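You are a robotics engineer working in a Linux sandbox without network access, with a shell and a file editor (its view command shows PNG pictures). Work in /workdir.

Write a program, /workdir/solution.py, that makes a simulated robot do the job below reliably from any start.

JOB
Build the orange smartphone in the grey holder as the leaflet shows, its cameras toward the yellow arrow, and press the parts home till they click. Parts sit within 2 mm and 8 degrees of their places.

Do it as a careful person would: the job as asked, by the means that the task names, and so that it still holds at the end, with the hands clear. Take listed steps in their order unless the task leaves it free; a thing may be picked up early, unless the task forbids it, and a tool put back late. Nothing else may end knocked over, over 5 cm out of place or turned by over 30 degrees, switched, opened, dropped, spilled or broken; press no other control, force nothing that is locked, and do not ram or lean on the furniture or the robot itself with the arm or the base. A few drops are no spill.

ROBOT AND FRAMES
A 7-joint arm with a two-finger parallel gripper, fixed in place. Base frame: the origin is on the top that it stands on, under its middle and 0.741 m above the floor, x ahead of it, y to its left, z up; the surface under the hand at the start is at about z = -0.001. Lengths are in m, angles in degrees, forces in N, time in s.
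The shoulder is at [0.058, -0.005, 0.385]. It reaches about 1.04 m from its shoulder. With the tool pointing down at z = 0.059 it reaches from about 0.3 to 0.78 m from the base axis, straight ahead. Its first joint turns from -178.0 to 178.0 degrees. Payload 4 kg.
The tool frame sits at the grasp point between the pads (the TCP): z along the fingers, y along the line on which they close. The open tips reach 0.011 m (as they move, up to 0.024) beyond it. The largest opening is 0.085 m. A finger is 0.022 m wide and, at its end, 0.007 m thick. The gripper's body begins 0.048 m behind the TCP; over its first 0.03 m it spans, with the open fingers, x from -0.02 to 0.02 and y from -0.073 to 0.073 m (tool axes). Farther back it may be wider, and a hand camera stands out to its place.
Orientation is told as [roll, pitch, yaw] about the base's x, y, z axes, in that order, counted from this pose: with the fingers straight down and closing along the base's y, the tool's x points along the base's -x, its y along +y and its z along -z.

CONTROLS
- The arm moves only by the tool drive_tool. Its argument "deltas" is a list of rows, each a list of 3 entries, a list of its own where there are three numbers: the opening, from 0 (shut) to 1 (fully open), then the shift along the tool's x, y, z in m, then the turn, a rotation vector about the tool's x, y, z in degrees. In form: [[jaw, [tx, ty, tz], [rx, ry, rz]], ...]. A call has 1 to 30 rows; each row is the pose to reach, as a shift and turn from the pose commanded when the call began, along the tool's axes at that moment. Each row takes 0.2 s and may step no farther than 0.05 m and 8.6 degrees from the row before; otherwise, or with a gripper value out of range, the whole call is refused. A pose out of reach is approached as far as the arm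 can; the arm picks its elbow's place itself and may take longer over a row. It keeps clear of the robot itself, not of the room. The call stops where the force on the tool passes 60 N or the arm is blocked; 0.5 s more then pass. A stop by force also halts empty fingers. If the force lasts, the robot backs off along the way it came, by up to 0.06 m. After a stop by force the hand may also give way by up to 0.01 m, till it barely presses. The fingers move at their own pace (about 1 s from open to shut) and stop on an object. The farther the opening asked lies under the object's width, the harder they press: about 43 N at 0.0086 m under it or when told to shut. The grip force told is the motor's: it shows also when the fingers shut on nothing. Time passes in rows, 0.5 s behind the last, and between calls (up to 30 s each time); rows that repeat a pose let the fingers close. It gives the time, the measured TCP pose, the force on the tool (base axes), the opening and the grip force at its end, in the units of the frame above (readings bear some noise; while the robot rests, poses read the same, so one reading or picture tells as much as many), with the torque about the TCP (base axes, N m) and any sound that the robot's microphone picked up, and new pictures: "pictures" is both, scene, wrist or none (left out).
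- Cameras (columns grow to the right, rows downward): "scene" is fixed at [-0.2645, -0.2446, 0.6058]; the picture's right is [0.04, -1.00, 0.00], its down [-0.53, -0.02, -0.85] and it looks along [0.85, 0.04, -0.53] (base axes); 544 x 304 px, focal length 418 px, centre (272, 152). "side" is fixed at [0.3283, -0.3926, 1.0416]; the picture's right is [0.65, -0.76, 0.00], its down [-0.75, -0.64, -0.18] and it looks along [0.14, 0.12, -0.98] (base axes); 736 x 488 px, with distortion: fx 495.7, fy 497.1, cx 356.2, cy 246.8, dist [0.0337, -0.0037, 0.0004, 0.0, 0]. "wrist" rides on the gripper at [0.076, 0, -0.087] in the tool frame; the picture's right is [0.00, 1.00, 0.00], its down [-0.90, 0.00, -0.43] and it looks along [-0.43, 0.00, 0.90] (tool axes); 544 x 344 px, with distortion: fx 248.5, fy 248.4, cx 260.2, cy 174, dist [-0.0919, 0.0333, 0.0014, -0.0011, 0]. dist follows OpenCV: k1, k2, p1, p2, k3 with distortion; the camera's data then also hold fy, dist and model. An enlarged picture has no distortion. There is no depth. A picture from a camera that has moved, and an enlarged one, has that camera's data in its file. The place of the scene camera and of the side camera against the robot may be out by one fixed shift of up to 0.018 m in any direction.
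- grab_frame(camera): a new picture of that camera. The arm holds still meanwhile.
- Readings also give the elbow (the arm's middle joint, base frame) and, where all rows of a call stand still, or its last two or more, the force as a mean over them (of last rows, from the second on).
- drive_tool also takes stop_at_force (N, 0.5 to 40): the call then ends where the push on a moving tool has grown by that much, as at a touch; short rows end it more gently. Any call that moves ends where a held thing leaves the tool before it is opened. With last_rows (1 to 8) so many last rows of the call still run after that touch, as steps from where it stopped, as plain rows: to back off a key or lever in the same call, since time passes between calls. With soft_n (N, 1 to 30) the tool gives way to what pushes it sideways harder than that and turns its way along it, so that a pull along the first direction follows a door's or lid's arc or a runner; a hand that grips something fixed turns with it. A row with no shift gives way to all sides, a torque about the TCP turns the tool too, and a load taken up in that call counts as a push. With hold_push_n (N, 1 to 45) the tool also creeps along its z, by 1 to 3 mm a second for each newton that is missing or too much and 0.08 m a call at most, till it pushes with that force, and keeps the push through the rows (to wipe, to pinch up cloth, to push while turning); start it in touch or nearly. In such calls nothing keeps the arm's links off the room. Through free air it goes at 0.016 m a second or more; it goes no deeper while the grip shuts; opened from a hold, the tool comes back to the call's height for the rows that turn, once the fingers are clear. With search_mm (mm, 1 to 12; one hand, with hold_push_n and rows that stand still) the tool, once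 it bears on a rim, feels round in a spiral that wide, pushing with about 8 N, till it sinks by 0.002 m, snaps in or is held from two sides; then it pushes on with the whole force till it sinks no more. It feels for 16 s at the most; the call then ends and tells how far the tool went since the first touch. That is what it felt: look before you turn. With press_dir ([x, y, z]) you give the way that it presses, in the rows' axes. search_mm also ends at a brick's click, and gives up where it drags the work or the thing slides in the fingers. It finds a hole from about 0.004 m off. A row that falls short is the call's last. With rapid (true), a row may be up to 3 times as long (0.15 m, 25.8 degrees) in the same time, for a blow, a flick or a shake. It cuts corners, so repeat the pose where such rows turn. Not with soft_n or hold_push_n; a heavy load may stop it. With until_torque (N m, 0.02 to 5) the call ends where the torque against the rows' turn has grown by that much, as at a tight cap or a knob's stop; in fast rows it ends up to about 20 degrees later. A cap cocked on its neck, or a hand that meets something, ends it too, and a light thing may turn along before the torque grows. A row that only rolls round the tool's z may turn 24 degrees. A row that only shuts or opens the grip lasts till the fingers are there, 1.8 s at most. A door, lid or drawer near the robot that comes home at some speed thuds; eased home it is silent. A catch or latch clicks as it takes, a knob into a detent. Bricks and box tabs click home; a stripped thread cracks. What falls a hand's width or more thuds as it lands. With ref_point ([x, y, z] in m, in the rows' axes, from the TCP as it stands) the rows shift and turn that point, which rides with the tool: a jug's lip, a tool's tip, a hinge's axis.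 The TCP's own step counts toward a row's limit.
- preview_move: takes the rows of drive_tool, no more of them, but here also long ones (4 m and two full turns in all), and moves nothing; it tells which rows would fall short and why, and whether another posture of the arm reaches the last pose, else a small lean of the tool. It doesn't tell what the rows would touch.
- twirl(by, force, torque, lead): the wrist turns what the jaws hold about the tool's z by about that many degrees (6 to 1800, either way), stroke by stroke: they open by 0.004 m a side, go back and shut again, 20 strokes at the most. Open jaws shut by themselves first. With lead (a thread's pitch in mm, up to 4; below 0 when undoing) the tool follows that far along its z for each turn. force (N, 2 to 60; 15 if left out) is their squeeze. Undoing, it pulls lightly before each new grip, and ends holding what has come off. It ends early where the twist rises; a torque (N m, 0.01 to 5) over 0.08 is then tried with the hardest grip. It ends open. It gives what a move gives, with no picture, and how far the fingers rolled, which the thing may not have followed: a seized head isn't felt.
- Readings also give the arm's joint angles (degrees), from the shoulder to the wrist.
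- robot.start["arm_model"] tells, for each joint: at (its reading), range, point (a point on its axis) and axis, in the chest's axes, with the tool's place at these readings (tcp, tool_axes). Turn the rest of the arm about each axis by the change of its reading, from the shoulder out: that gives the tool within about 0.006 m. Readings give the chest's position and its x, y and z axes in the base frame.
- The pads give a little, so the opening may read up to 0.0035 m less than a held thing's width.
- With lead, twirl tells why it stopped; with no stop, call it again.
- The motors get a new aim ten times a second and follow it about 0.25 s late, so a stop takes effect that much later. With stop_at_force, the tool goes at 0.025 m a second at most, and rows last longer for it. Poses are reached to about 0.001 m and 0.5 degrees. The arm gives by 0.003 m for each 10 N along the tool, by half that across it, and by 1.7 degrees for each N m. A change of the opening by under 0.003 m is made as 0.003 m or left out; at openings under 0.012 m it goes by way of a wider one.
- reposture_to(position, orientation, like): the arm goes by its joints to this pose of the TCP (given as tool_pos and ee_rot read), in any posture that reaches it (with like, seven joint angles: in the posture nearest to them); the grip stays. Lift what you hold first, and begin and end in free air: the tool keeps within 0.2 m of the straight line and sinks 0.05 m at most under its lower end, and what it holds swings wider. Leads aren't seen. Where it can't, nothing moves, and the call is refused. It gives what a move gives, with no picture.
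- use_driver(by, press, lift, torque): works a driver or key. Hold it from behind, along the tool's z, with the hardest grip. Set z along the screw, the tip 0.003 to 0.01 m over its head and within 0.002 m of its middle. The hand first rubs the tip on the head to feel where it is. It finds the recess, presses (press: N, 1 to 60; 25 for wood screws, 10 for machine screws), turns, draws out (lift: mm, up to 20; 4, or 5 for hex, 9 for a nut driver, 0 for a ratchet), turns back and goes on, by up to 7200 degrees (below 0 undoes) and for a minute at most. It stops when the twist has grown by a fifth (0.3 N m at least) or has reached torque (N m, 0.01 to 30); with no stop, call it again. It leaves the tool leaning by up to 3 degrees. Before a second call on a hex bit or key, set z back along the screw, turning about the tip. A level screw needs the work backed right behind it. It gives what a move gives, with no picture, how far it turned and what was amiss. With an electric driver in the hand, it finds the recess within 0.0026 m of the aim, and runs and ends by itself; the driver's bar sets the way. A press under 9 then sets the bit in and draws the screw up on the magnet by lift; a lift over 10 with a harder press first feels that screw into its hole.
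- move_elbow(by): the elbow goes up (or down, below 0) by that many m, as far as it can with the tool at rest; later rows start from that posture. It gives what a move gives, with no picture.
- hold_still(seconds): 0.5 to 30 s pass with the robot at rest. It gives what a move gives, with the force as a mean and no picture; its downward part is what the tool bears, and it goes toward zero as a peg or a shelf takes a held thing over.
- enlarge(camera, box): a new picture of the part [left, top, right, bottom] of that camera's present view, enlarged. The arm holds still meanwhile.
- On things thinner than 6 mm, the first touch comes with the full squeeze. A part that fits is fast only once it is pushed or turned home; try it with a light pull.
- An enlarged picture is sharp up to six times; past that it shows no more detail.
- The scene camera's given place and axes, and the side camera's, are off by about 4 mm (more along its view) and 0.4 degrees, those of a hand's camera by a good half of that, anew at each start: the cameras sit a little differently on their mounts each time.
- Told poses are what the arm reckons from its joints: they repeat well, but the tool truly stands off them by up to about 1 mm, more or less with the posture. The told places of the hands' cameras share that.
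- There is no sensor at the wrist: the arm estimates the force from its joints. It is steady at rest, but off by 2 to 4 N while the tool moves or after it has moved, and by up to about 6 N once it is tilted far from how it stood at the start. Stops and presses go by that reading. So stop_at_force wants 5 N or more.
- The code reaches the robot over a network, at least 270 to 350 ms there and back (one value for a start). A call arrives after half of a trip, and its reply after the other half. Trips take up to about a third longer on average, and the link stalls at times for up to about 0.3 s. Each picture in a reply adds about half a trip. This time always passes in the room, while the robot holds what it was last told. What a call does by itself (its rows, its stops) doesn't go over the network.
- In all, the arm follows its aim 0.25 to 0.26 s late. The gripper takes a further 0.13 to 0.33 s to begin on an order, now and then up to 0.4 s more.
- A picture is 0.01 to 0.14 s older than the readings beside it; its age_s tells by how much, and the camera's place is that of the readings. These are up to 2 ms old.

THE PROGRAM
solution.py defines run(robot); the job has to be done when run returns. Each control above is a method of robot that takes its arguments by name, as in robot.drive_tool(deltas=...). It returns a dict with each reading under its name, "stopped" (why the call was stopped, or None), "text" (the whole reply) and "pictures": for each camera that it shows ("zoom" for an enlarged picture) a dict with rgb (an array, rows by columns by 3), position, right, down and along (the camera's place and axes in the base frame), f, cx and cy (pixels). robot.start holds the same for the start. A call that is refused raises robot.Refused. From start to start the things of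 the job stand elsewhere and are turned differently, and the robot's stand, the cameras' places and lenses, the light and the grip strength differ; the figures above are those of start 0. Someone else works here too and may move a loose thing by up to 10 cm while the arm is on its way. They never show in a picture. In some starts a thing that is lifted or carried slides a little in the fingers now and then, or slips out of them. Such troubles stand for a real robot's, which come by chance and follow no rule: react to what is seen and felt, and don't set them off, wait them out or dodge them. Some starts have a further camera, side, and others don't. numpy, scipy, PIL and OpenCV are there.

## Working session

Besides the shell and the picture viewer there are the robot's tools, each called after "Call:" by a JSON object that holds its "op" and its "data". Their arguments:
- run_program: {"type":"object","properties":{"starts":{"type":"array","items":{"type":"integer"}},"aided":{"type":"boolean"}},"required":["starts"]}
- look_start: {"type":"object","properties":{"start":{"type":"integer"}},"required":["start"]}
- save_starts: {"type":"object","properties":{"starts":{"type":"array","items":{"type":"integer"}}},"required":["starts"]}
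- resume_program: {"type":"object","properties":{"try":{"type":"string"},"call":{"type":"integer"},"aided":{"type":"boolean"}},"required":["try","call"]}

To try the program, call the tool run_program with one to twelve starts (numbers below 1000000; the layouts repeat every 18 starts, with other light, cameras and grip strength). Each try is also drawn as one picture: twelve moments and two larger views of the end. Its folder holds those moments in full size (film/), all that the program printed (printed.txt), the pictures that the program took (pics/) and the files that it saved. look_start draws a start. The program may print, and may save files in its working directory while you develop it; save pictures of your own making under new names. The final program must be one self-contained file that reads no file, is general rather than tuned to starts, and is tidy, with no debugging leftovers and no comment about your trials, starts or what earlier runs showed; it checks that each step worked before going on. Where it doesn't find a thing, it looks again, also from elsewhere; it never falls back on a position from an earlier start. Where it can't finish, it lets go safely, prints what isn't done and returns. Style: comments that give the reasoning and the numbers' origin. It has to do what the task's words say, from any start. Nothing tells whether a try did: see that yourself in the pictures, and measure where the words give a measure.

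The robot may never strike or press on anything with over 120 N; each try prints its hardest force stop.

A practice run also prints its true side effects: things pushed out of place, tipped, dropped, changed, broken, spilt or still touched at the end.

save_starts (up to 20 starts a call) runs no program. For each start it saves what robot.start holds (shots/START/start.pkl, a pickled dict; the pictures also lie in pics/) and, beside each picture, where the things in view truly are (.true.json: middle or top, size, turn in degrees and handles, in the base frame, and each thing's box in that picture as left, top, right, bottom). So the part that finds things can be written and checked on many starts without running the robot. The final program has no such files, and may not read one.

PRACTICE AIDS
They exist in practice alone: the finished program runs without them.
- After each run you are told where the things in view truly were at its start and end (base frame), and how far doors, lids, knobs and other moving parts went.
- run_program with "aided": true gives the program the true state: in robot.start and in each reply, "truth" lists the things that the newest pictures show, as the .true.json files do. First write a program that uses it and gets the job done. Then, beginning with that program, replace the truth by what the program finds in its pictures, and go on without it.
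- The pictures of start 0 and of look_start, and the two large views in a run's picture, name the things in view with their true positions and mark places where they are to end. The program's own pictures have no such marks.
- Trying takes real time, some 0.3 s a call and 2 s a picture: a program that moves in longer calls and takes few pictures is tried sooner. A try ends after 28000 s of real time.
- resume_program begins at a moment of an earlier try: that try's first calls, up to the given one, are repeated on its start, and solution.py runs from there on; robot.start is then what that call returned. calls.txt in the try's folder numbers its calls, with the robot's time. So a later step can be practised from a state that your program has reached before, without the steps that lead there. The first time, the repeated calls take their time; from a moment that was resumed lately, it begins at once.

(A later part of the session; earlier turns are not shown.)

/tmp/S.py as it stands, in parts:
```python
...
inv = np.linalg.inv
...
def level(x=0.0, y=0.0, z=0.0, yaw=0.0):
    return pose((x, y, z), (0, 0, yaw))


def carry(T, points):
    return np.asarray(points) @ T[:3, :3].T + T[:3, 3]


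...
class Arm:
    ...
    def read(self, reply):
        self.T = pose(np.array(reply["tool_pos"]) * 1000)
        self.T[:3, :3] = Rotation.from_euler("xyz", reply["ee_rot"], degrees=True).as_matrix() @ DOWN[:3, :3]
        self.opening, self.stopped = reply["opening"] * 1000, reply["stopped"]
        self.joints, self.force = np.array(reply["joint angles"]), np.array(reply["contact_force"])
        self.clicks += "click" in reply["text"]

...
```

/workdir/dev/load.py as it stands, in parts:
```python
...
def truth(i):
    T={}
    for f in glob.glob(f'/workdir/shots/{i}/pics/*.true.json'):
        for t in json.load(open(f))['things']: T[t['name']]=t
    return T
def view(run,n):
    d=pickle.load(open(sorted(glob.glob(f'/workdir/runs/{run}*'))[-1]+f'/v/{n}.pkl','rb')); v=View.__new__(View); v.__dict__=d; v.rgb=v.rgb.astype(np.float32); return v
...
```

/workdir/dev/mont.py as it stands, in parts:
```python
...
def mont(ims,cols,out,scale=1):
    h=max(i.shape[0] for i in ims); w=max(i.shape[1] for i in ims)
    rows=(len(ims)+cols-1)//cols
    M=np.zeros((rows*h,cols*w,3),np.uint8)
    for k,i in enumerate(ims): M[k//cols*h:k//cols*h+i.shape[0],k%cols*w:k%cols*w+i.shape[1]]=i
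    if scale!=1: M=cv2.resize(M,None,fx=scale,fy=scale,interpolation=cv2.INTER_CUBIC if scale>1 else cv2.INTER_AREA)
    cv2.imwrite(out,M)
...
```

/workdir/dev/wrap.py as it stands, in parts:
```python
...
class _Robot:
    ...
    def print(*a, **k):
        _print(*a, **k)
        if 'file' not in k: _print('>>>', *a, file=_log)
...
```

```bash
cd /workdir && cat dev/x0.py dev/wrap.py dev/build.sh dev/l.sh dev/v.sh dev/load.py
```

```text
import json,glob
def saved_truth(i):
    T={}
    for f in glob.glob(f'/workdir/shots/{i}/pics/*.true.json'):
        for t in json.load(open(f))['things']: T[t['name']]=level(t['centre'][0]*1000,t['centre'][1]*1000,t['foot_top_z'][0]*1000,t['yaw'])
    return T
def grip_pose(model,yaw,depth,lean=0,offset=0):
    w=model.size[1 if yaw%180==0 else 0]; s=np.sin(np.radians(abs(lean)))
    xc=np.sign(lean)*(PAD-min(PAD,depth/max(s,1e-6)/2))*np.cos(np.radians(lean))
    top=RIM if model is FRAME else model.faces[0].z+.3
    return level(yaw=yaw)@pose((offset-xc,0,top-depth+PAD*s),(0,lean,0))@DOWN@level(z=-fingertip(w)),w
def calibrate(arm,T):
    arm.jaw=0; arm.travel(arm.upright(*carry(T,(-6,-8,FLOOR+fingertip(0)+20))),60); m0=arm.mount
    side=np.array([[0,0,1,PAD],[1,0,0,0],[0,1,0,3.6],[0,0,0,1.]])
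    v=arm.look(carry(arm.T@side,FINGERS.corners(8))); v.boxes=[]
    S=inv(arm.T)@spot(v,FINGERS,arm.T@side,8,0,(4,4,4,.01,.01,.01))[0].T
    arm.mount=pose(side[:3,3]-S[:3,3])@arm.mount; dbg('cal',(inv(m0)@arm.mount)[:3,3])
    v=arm.look(carry(T,FRAME.corners(8))); T=spot(v,FRAME,T,15,10,(3,3,5,.3,.3,5))[0].T
    arm.move(arm.upright(*carry(T,(-6,-8,FLOOR+fingertip(0)+6)))); arm.touch(14)
    v=arm.look(carry(T,FRAME.corners(3))); T=fit(FRAME,[v],T,(2,2,2,.5,.5,1))[0]
    dz=carry(inv(T)@arm.T,(0,0,fingertip(0)))[2]-FLOOR; ray=side[:3,3]-arm.mount[:3,3]
    arm.mount=pose(-ray*dz/ray[2])@arm.mount; dbg('dz',dz,(inv(m0)@arm.mount)[:3,3]); T=arm.T@arm.mount@inv(v.T)@T; arm.rise(30)
    return level(*T[:3,3],yaw_of(T))
def pick(arm,model,T,G,w):
    arm.jaw=min(w+16,OPEN)
    arm.travel(raised(T@G,25)@level(-50),85)
    v1=arm.look(carry(T,model.corners(10))); T1=spot(v1,model,T,10,15)[0].T; T1=level(*T1[:2,3],T[2,3],yaw_of(T1))
    arm.move(raised(T1@G,25)); arm.move(raised(T1@G,6))
    v2=arm.look(carry(T1,model.corners(3)))
    fit(model,[v1],T1,(2,2,3,.1,.1,3)); fit(model,[v2],T1,(2,2,3,.1,.1,3))
    T2,_=fit(model,[v2,v1],T1,(2,2,.4,.1,.1,3))
    arm.settle(T2@G,.4,.4); arm.rise((T2@G)[2,3]-arm.T[2,3]); H=inv(arm.T)@T2; dbg('off',(H@G)[:3,3],turn_of(H@G))
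    arm.grip(w+3); arm.grip(w-4); arm.rise(25)
    v=arm.look(carry(arm.T@H,model.corners(3))); fit(model,[v],arm.T@H,(2,2,2,3,3,3))
    return inv(arm.T)@fit(model,[v],arm.T@H,(1,1,.2,.5,.5,2))[0]
def place(arm,model,H,w,base,B,seat,boxes):
    arm.travel(raised(B@seat@inv(H),15)@level(-45),85)
    near=lambda: carry(B@seat,model.corners(22))
    v=arm.look(near()); v.boxes+=[model.box(arm.T@H,1)]+[m.box(B@S,.6) for m,S in boxes]; B=fit(base,[v],B,(2,2,1,.1,.1,1),2)[0]
    arm.move(raised(B@seat@inv(H),15)); arm.move(raised(B@seat@inv(H),6))
    v2=arm.look(near()); H=inv(arm.T)@fit(model,[v2],arm.T@H,(1,1,.1,.5,.5,2))[0]
    v2.boxes+=[model.box(arm.T@H,1)]+[m.box(B@S,.6) for m,S in boxes]; B=fit(base,[v2,v],B,(1,1,1,.1,.1,1))[0]
    arm.settle(B@seat@inv(H),.15,.25); arm.touch(14)
    E=inv(B@seat)@arm.T@H; dbg('at touch',E[:3,3],turn_of(E))
    v=arm.look(carry(B@seat,model.corners(6))); fit(model,[v],arm.T@H,(1,1,.1,.5,.5,2))
    return B

def zset(arm,z):
    for k in range(6):
        d=z-arm.T[2,3]
        if k and abs(d)<.2: break
        arm.drive(([raised(arm.T,3)]*2 if k else [])+[raised(arm.T,d*(1 if k==0 else .5))]*3)
def pick(arm,model,T,G,w):
    arm.jaw=min(w+12,OPEN); arm.travel(raised(T@G,8),75)
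    v=arm.look(carry(T,model.corners(5))); T=spot(v,model,T,6,15,(2,2,.01,.1,.1,5))[0].T
    arm.settle(T@G,.4,.5); zset(arm,(T@G)[2,3]); H=inv(arm.T)@T
    arm.grip(w+2); arm.grip(w-3); arm.rise(20)
    v=arm.look(carry(arm.T@H,model.corners(3)))
    return inv(arm.T)@fit(model,[v],arm.T@H,(1,1,.01,.5,.5,2))[0]
def place(arm,model,H,w,base,B,seat,boxes):
    arm.travel(raised(B@seat@inv(H),7),75)
    v2=arm.look(carry(B@seat,model.corners(16))); H=inv(arm.T)@fit(model,[v2],arm.T@H,(1,1,.01,.5,.5,2))[0]
    v2.boxes+=[model.box(arm.T@H,1)]+[m.box(B@S,.6) for m,S in boxes]; B=fit(base,[v2],B,(1,1,.02,.1,.1,1),1.5)[0]
    arm.settle(B@seat@inv(H),.15,.25); arm.touch(14)
    E=inv(B@seat)@arm.T@H; dbg('RES at touch',model.name,E[:3,3],turn_of(E))
    return B

# ---- DEV WRAPPER
import pickle, sys, time, traceback, os
np.set_printoptions(precision=2, suppress=True, linewidth=200)
_log = open('log.txt', 'w', buffering=1); _N = [0]; TRUTH = {}
def show(T): return str(np.r_[T[:3, 3], yaw_of(T), tilt_of(T)].round(2).tolist())
def dbg(*a): print('   #', *a, file=_log)
class _Robot:
    def __init__(s, r):
        s._r = r; s.start = r.start; s.Refused = r.Refused
        for t in r.start.get('truth') or []: TRUTH[t['name']] = t
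    def __getattr__(s, n):
        def call(**k):
            _N[0] += 1
            who = '<'.join(f.name for f in traceback.extract_stack()[::-1][1:5])
            try: r = getattr(s._r, n)(**k)
            except s.Refused as e: print(_N[0], n, who, 'REFUSED', e, file=_log); raise
            for t in r.get('truth') or []: TRUTH[t['name']] = t
            o = {a: b for a, b in k.items() if a not in ('deltas', 'camera', 'position', 'orientation', 'like')}
            if 'tool_pos' in r:
                extra = {a: b for a, b in r.items() if a not in s.start and a not in ('truth', 'pictures') and 'mean' not in a and 'joints allow' not in a and 'stopped' not in a}
                odd = [l for l in r['text'].split('\n') if l.split(':')[0] not in r and not l.startswith('stopped')]
                if odd: extra['TEXT'] = odd
                print(_N[0], who, len(k.get('deltas', [])), o or '', 't', r['time'], (np.array(r['tool_pos']) * 1000).round(1).tolist(), r['ee_rot'], 'F', r['contact_force'], 'o', round(r['opening'] * 1000, 1), r['gripper_force'],
                      np.round(r['joint angles']).astype(int).tolist() if 'travel' in who else '', (r['stopped'] or '')[11:50], extra or '', file=_log)
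            else: print(_N[0], who, o, file=_log)
            return r
        return call
os.makedirs('v', exist_ok=True)
_look = Arm.look
def _look2(s, *a, **k):
    v = _look(s, *a, **k); v.n = _N[0]; v.tool = s.T
    d = dict(v.__dict__); d['rgb'] = np.clip(v.rgb + .5, 0, 255).astype(np.uint8); pickle.dump(d, open(f'v/{v.n}.pkl', 'wb'))
    return v
Arm.look = _look2
def draw(v, model, T):
    if not hasattr(v, 'im'): v.im = np.ascontiguousarray(np.clip(v.rgb[..., ::-1], 0, 255).astype(np.uint8))
    P = carry(T, edges_of(model, T, v.T[:3, 3])[0])
    for p in v.pixels(P)[v.shows(P)]: cv2.circle(v.im, tuple(int(round(x * 16)) for x in p), 10, (0, 255, 255), -1, cv2.LINE_AA, 4)
    cv2.putText(v.im, str(getattr(v, 'n', 0)), (4, 18), 0, .6, (255, 0, 255), 2); cv2.imwrite(f'v/{getattr(v, "n", 0)}.jpg', v.im)
_fit = fit
def fit(model, views, T, *a, **k):
    R, share = _fit(model, views, T, *a, **k)
    who = traceback.extract_stack()[-2].name
    if who != 'spot':
        dbg('fit', who, model.name, [getattr(v, 'n', 0) for v in views], show(R), 'd', (inv(T) @ R)[:3, 3], turn_of(inv(T) @ R), 'share %.2f' % share)
        for v in views: draw(v, model, R)
    return R, share
_spot = spot
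def spot(view, model, *a, **k):
    t = time.process_time(); S = _spot(view, model, *a, **k)
    if S and S[0].score > .25: dbg('spot', model.name, getattr(view, 'n', 0), [(round(float(s.score), 2), show(s.T)) for s in S[:2]], '%.1fs' % (time.process_time() - t)); draw(view, model, S[0].T)
    return S
_run = run
def run(robot):
    t = time.time()
    global print
    _print = print
    def print(*a, **k):
        _print(*a, **k)
        if 'file' not in k: _print('>>>', *a, file=_log)
    try: _run(_Robot(robot))
    except BaseException: print(traceback.format_exc()[-900:])
    print('calls', _N[0], 'real %.0f cpu %.0f' % (time.time() - t, time.process_time()))
import builtins; print = builtins.print
#!/bin/bash
# build.sh final | dev [extra.py]
cd /workdir
if [ "$1" = final ]; then cat src/*.py > solution.py; else cat src/*.py $2 dev/wrap.py > solution.py; fi
python3 -m py_compile solution.py && wc -l solution.py
#!/bin/bash
# l.sh [run] : log of the run, compact
r=$(ls -d /workdir/runs/${1}* | tail -1); sed -e 's/<run//g' -e 's/<<module>//' -e 's/, / /g' -e 's/  */ /g' -e 's/^\([0-9]*\) drive</\1 /' -e 's/; the commanded pose is now the measured one//' $r/log.txt
#!/bin/bash
# v.sh run cols scale n...
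rm -f /tmp/m.png; r=$(ls -d /workdir/runs/${1}* | tail -1); c=$2; s=$3; shift 3
python3 - "$r" $c $s "$@" <<'P'
import sys,os,pickle,cv2,numpy as np
sys.path.insert(0,'/workdir/dev'); from mont import mont
r=sys.argv[1]; ims=[]
for n in sys.argv[4:]:
    f=f'{r}/v/{n}.jpg'
    if os.path.exists(f): ims.append(cv2.imread(f))
    else:
        im=np.ascontiguousarray(pickle.load(open(f'{r}/v/{n.strip("r")}.pkl','rb'))['rgb'][...,::-1]); cv2.putText(im,n,(4,18),0,.6,(255,0,255),2); ims.append(im)
mont(ims,int(sys.argv[2]),'/tmp/m.png',float(sys.argv[3]))
P
import glob,sys,types,pickle,json,time
sys.path.insert(0,'/workdir/dev')
from mont import mont
open('/tmp/S.py','w').write(''.join(open(f).read() for f in sorted(glob.glob('/workdir/src/*.py'))))
sys.path.insert(0,'/tmp')
from S import *
np.set_printoptions(precision=2,suppress=True,linewidth=200)
def show(T): return np.r_[T[:3,3],yaw_of(T),tilt_of(T)].round(1)
def truth(i):
    T={}
    for f in glob.glob(f'/workdir/shots/{i}/pics/*.true.json'):
        for t in json.load(open(f))['things']: T[t['name']]=t
    return T
def view(run,n):
    d=pickle.load(open(sorted(glob.glob(f'/workdir/runs/{run}*'))[-1]+f'/v/{n}.pkl','rb')); v=View.__new__(View); v.__dict__=d; v.rgb=v.rgb.astype(np.float32); return v
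def overlay(v,items,scale=2):
    im=cv2.resize(np.ascontiguousarray(v.rgb[...,::-1].astype(np.uint8)),None,fx=scale,fy=scale,interpolation=cv2.INTER_CUBIC)
    for model,T in items:
        P=carry(T,edges_of(model,T,v.T[:3,3])[0])
        for p in v.pixels(P)[v.shows(P)]: cv2.circle(im,tuple(int(round(((x+.5)*scale-.5)*16)) for x in p),14,(0,255,255),-1,cv2.LINE_AA,4)
    return im
```

View /workdir/leaflet.png

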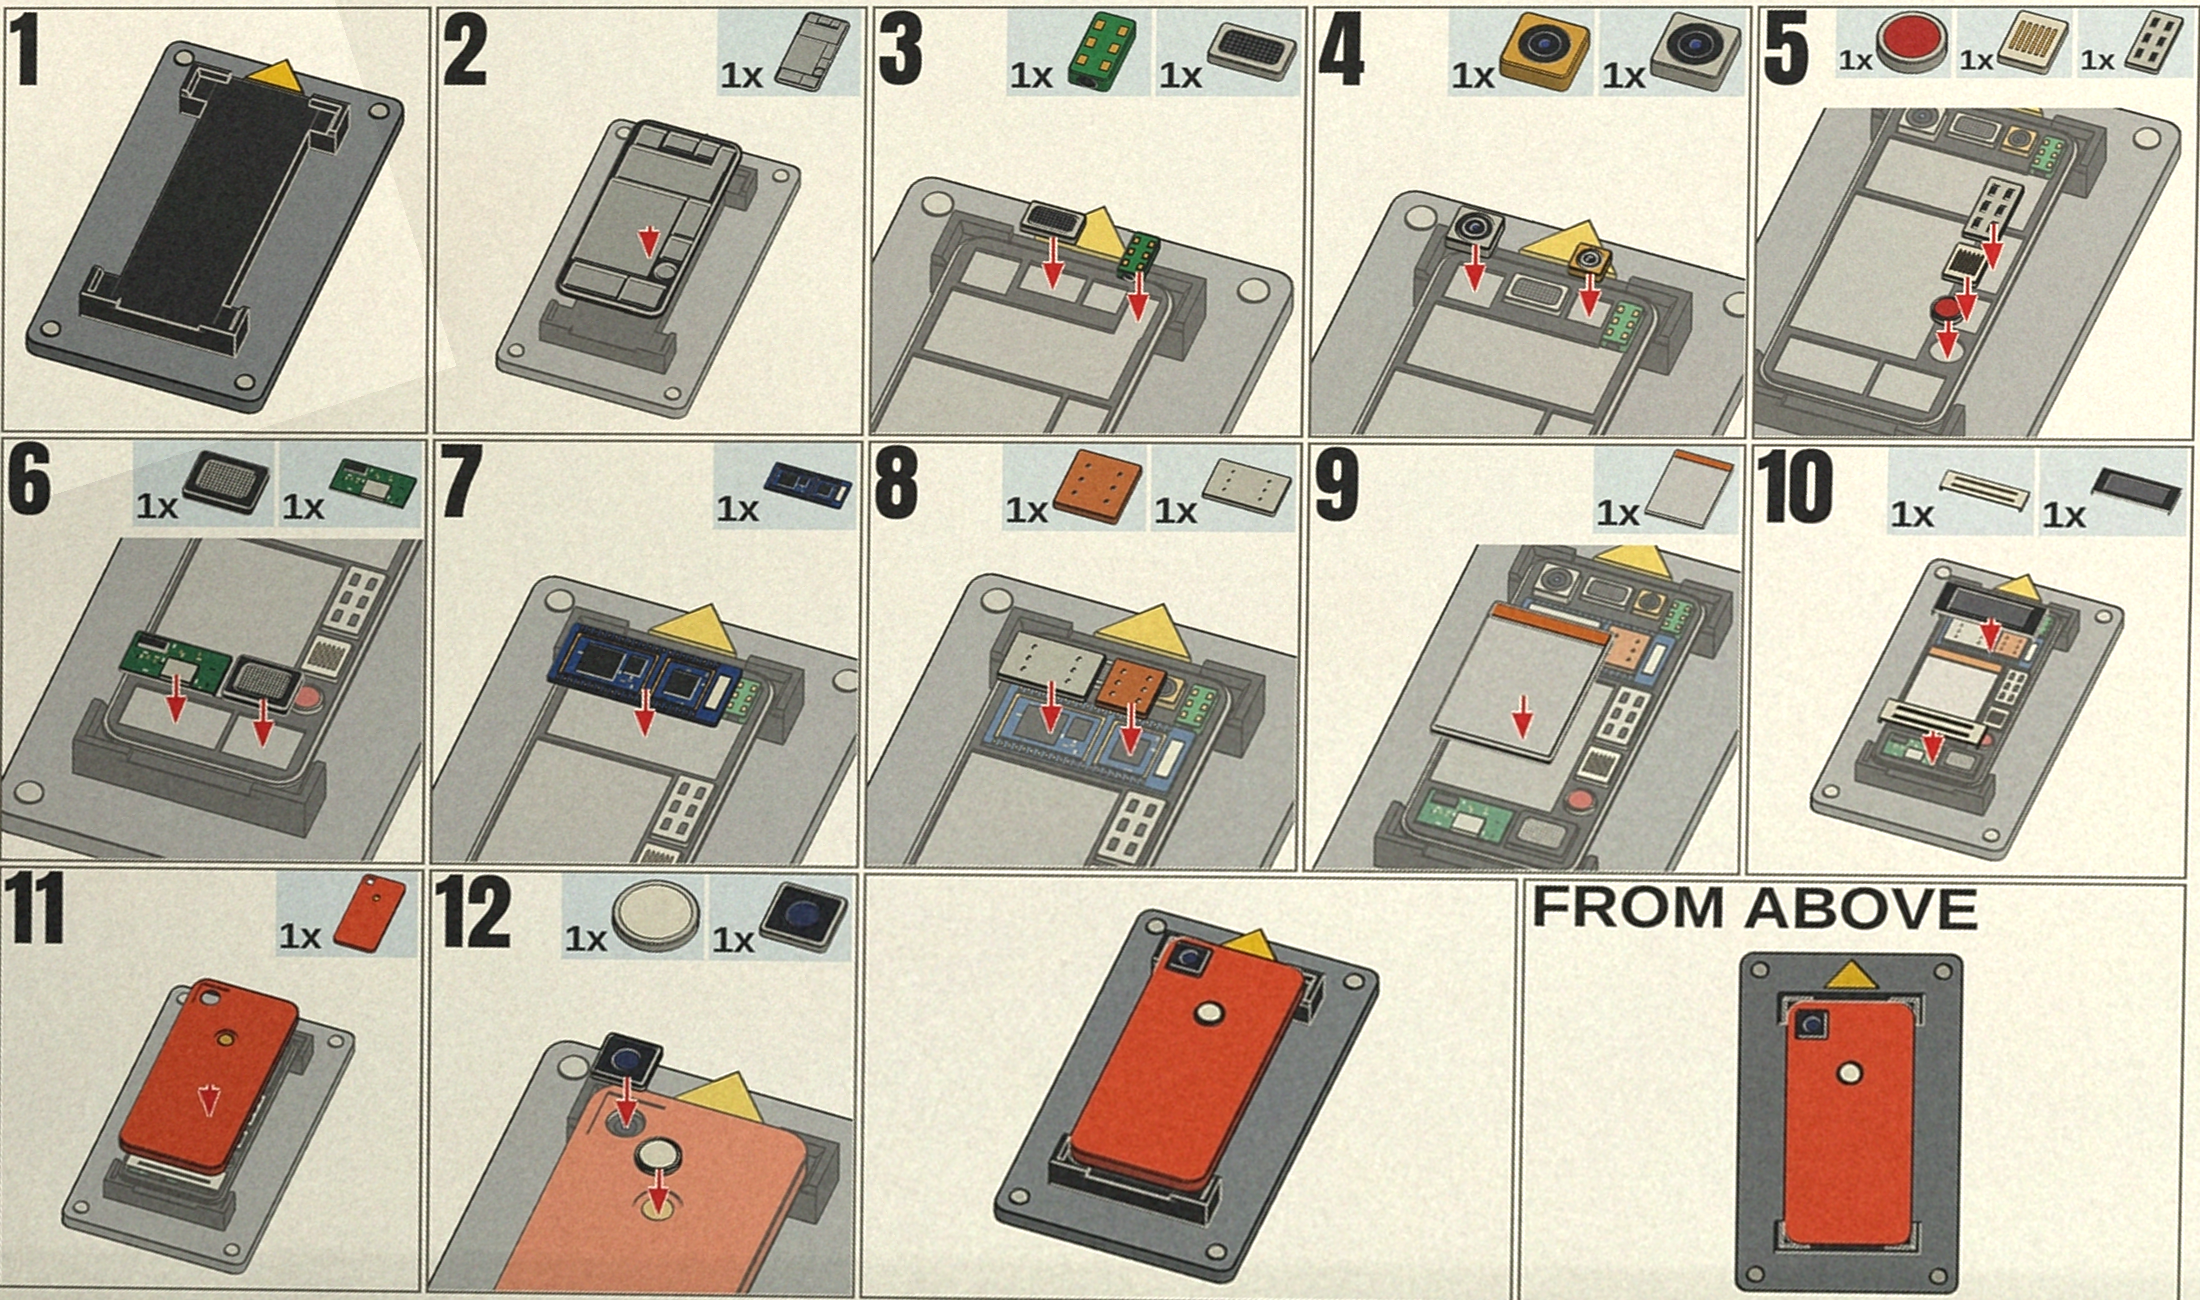

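```bash
cd /workdir && cat dev/mont.py && ls shots/0 shots/0/pics && python3 - <<'P'
import sys,glob,cv2
sys.path.insert(0,'dev')
from mont import mont
ims=[]
for i in [0,2,3,4,5,10,12,14,16]:
    im=cv2.imread(glob.glob(f'shots/{i}/pics/*scene.png')[0]); cv2.putText(im,str(i),(4,20),0,.7,(255,0,255),2); ims.append(im)
mont(ims,3,'/tmp/m.png',1.1)
P
cat dev/x6.py | tail -45
```

```text
import sys,cv2,numpy as np
def mont(ims,cols,out,scale=1):
    h=max(i.shape[0] for i in ims); w=max(i.shape[1] for i in ims)
    rows=(len(ims)+cols-1)//cols
    M=np.zeros((rows*h,cols*w,3),np.uint8)
    for k,i in enumerate(ims): M[k//cols*h:k//cols*h+i.shape[0],k%cols*w:k%cols*w+i.shape[1]]=i
    if scale!=1: M=cv2.resize(M,None,fx=scale,fy=scale,interpolation=cv2.INTER_CUBIC if scale>1 else cv2.INTER_AREA)
    cv2.imwrite(out,M)
if __name__=='__main__':
    mont([cv2.imread(f) for f in sys.argv[3:]],int(sys.argv[1]),'/tmp/m.png',float(sys.argv[2]))
shots/0:
pics
start.pkl

shots/0/pics:
000_scene.json
000_scene.png
000_scene.true.json
000_side.json
000_side.png
000_side.true.json
000_wrist.json
000_wrist.png
000_wrist.true.json
    E=inv(B@seat)@arm.T@H; dbg('at touch',E[:3,3],turn_of(E))
    v=arm.look(carry(B@seat,model.corners(6))); fit(model,[v],arm.T@H,(1,1,.1,.5,.5,2))
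    return B

def zset(arm,z):
    for k in range(6):
        d=z-arm.T[2,3]
        if k and abs(d)<.2: break
        arm.drive(([raised(arm.T,3)]*2 if k else [])+[raised(arm.T,d*(1 if k==0 else .5))]*3)
def pick(arm,model,T,G,w):
    arm.jaw=min(w+12,OPEN); arm.travel(raised(T@G,8),75)
    v=arm.look(carry(T,model.corners(5))); T=spot(v,model,T,6,15,(2,2,.01,.1,.1,5))[0].T
    arm.settle(T@G,.4,.5); zset(arm,(T@G)[2,3]); H=inv(arm.T)@T
    arm.grip(w+2); arm.grip(w-3); arm.rise(20)
    v=arm.look(carry(arm.T@H,model.corners(3)))
    return inv(arm.T)@fit(model,[v],arm.T@H,(1,1,.01,.5,.5,2))[0]
def place(arm,model,H,w,base,B,seat,boxes):
    arm.travel(raised(B@seat@inv(H),7),75)
    v2=arm.look(carry(B@seat,model.corners(16))); H=inv(arm.T)@fit(model,[v2],arm.T@H,(1,1,.01,.5,.5,2))[0]
    v2.boxes+=[model.box(arm.T@H,1)]+[m.box(B@S,.6) for m,S in boxes]; B=fit(base,[v2],B,(1,1,.02,.1,.1,1),1.5)[0]
    arm.settle(B@seat@inv(H),.15,.25); arm.touch(14)
    E=inv(B@seat)@arm.T@H; dbg('RES at touch',model.name,E[:3,3],turn_of(E))
    return B

def run(robot):
    now=robot.start; robot.start=pickle.load(open('/workdir/shots/7/start.pkl','rb')); arm=Arm(robot); arm.read(now); arm.jaw=30
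    arm.mount=arm.mount@pose((.32,-1.08,2.57))
    F0=level(394.68,-125.43,3.0,-53.77); B=level(591.26,-188.83,15.87,-44.54)
    def press(n=7):
        z=arm.T[2,3]; out=[]
        for k in range(n):
            c=arm.clicks; arm.drive([raised(arm.T,-3)]*2); out.append('%.0fN %.1f%s'%(arm.force[2],arm.T[2,3]-z,' CLICK'*(arm.clicks>c)))
        dbg('RES',*out); arm.rise(3*n+14)
    boxes=[(m,level(*POCKETS[m],FLOOR)) for m in (EARPIECE,MOTOR,JACK,REAR_CAMERA,FRONT_CAMERA)]
    
    T0=level(539,-380,3,-55)
    for model,T,yaw,seat,off in ((CARD_READER,F0@level(-120,55),270,None,4),(PORT_BOARD,F0@level(-112,-50),180,None,0),(MAIN_BOARD,F0@level(-2,120),270,None,2),(SMALL_SHIELD,F0@level(-122,120),270,level(11,31.5,4),2),(LARGE_SHIELD,F0@level(-72,120),270,level(-10.5,31.5,4),2),(BATTERY,T0,270,None,0)):
      try:
        G,w=grip_pose(model,yaw,3.1,0,off); H=pick(arm,model,T,G,w)
        if seat is None: seat=level(*POCKETS[model],FLOOR)
        B=place(arm,model,H,w,FRAME,B,seat,boxes)
        arm.grip(w+6); arm.rise(10); v=arm.look(carry(B@seat,model.corners(6))); dbg('RES pic',v.n)
        arm.grip(0); arm.touch(20); dbg('RES top',arm.T[2,3]-fingertip(0)-(B@seat)[2,3]-model.height,arm.clicks)
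        press(); arm.grip(30); v=arm.look(carry(B@seat,model.corners(6))); dbg('RES pic',v.n); boxes.append((model,seat))
      except Trouble as e: dbg('RES',e); arm.rise(20)
```

View /tmp/m.png

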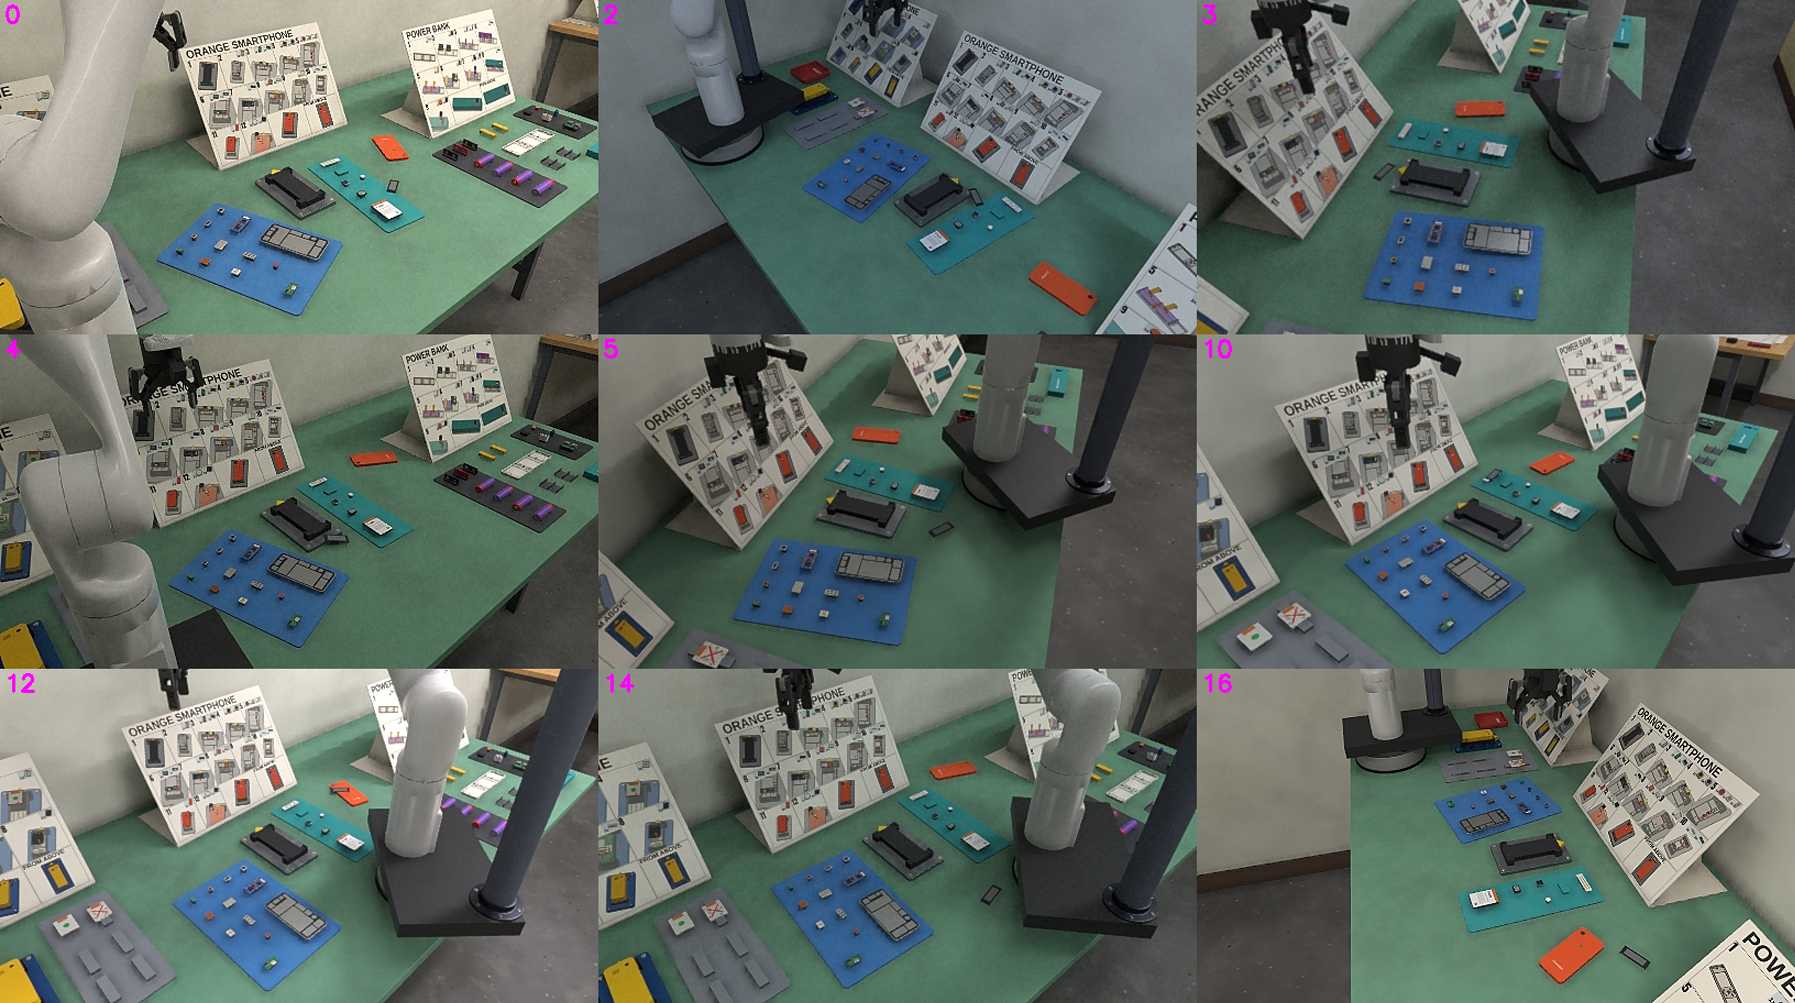

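```bash
cd /workdir && cat > /tmp/a.py <<'P'
exec(open('/workdir/dev/load.py').read())
import os
r=sorted(glob.glob('/workdir/runs/016*'))[-1]; n=sorted(os.listdir(r+'/v'))[1].split('.')[0]; v=view('016',n); print(v.shape,v.f)
names=set()
for i in range(18): names|=set(truth(i))
print(names)
for i in range(18):
    t=truth(i); h=[x for k,x in t.items() if 'holder' in k and 'grey' in k] or [x for k,x in t.items() if 'holder' in k]
    if not h: print(i,'none'); continue
    h=h[0]; H=level(h['centre'][0]*1000,h['centre'][1]*1000,0,h['yaw'])
    s=pickle.load(open(f'/workdir/shots/{i}/start.pkl','rb'))
    print(i,'base',carry(inv(H),(58,0,0))[:2].round(),'yaw',round(h['yaw']),'tcp',carry(inv(H),np.array(s['tool_pos'])*1000).round(),[(k[:12],carry(inv(H),np.array(x['centre'])*1000)[:2].round().tolist(),x['size'],x['foot_top_z'][1]) for k,x in t.items() if 'leaf' in k or 'instr' in k])
P
python3 /tmp/a.py; grep -h -o "{'[a-z].*" runs/01[4-7]*/log.txt | grep -v "box\|stop_at" | sort | uniq -c | sort -rn | head
```

```text
[544 346] 877.4
{'phone earpiece', 'phone loudspeaker', 'small main board', 'wide board bracket', 'sim reader', 'large shield', 'small shield', 'memory card reader', 'front camera', 'camera glass', 'small phone frame', 'vibration motor', 'headphone jack', 'narrow antenna bracket', 'teal parts mat', 'orange phone cover', 'small phone battery', 'rear camera', 'charging port board'}
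0 none
1 none
2 none
3 none
4 none
5 none
6 none
7 none
8 none
9 none
10 none
11 none
12 none
13 none
14 none
15 none
16 none
17 none
      5 {'heard': 'snap'}
      1 {'stops so far': '1, the hardest at 60 N'}
      1 {'seconds': 2} t 516.5 [612.5, -168.1, 45.3] [-0.5, 0.2, -134.6] F [1.1, -0.9, 0.3] o 49.9 16.3   
      1 {'seconds': 2} t 513.3 [612.5, -168.0, 45.3] [-0.5, 0.2, -134.6] F [0.8, -1.0, 0.4] o 49.9 16.7   
      1 {'seconds': 2} t 510.1 [612.5, -168.1, 45.3] [-0.5, 0.2, -134.6] F [1.0, -1.0, 0.3] o 49.9 17.0   
      1 {'seconds': 2} t 506.9 [612.5, -168.1, 45.3] [-0.5, 0.2, -134.6] F [0.9, -0.9, 0.4] o 49.9 16.5   
      1 {'seconds': 2} t 503.7 [612.5, -168.0, 45.3] [-0.5, 0.2, -134.6] F [1.1, -0.9, 0.3] o 49.9 16.5   
      1 {'seconds': 1} t 540.3 [612.8, -168.4, 45.9] [-0.5, 0.2, -134.6] F [0.1, -0.3, 0.5] o 49.9 16.5   
      1 {'seconds': 1} t 536.2 [612.8, -168.7, 45.3] [-0.5, 0.2, -134.6] F [0.6, -0.9, 0.3] o 49.9 16.8   
      1 {'seconds': 1} t 532.2 [612.4, -168.0, 45.2] [-0.5, 0.2, -134.6] F [1.2, -1.3, 1.9] o 49.9 16.7   
```

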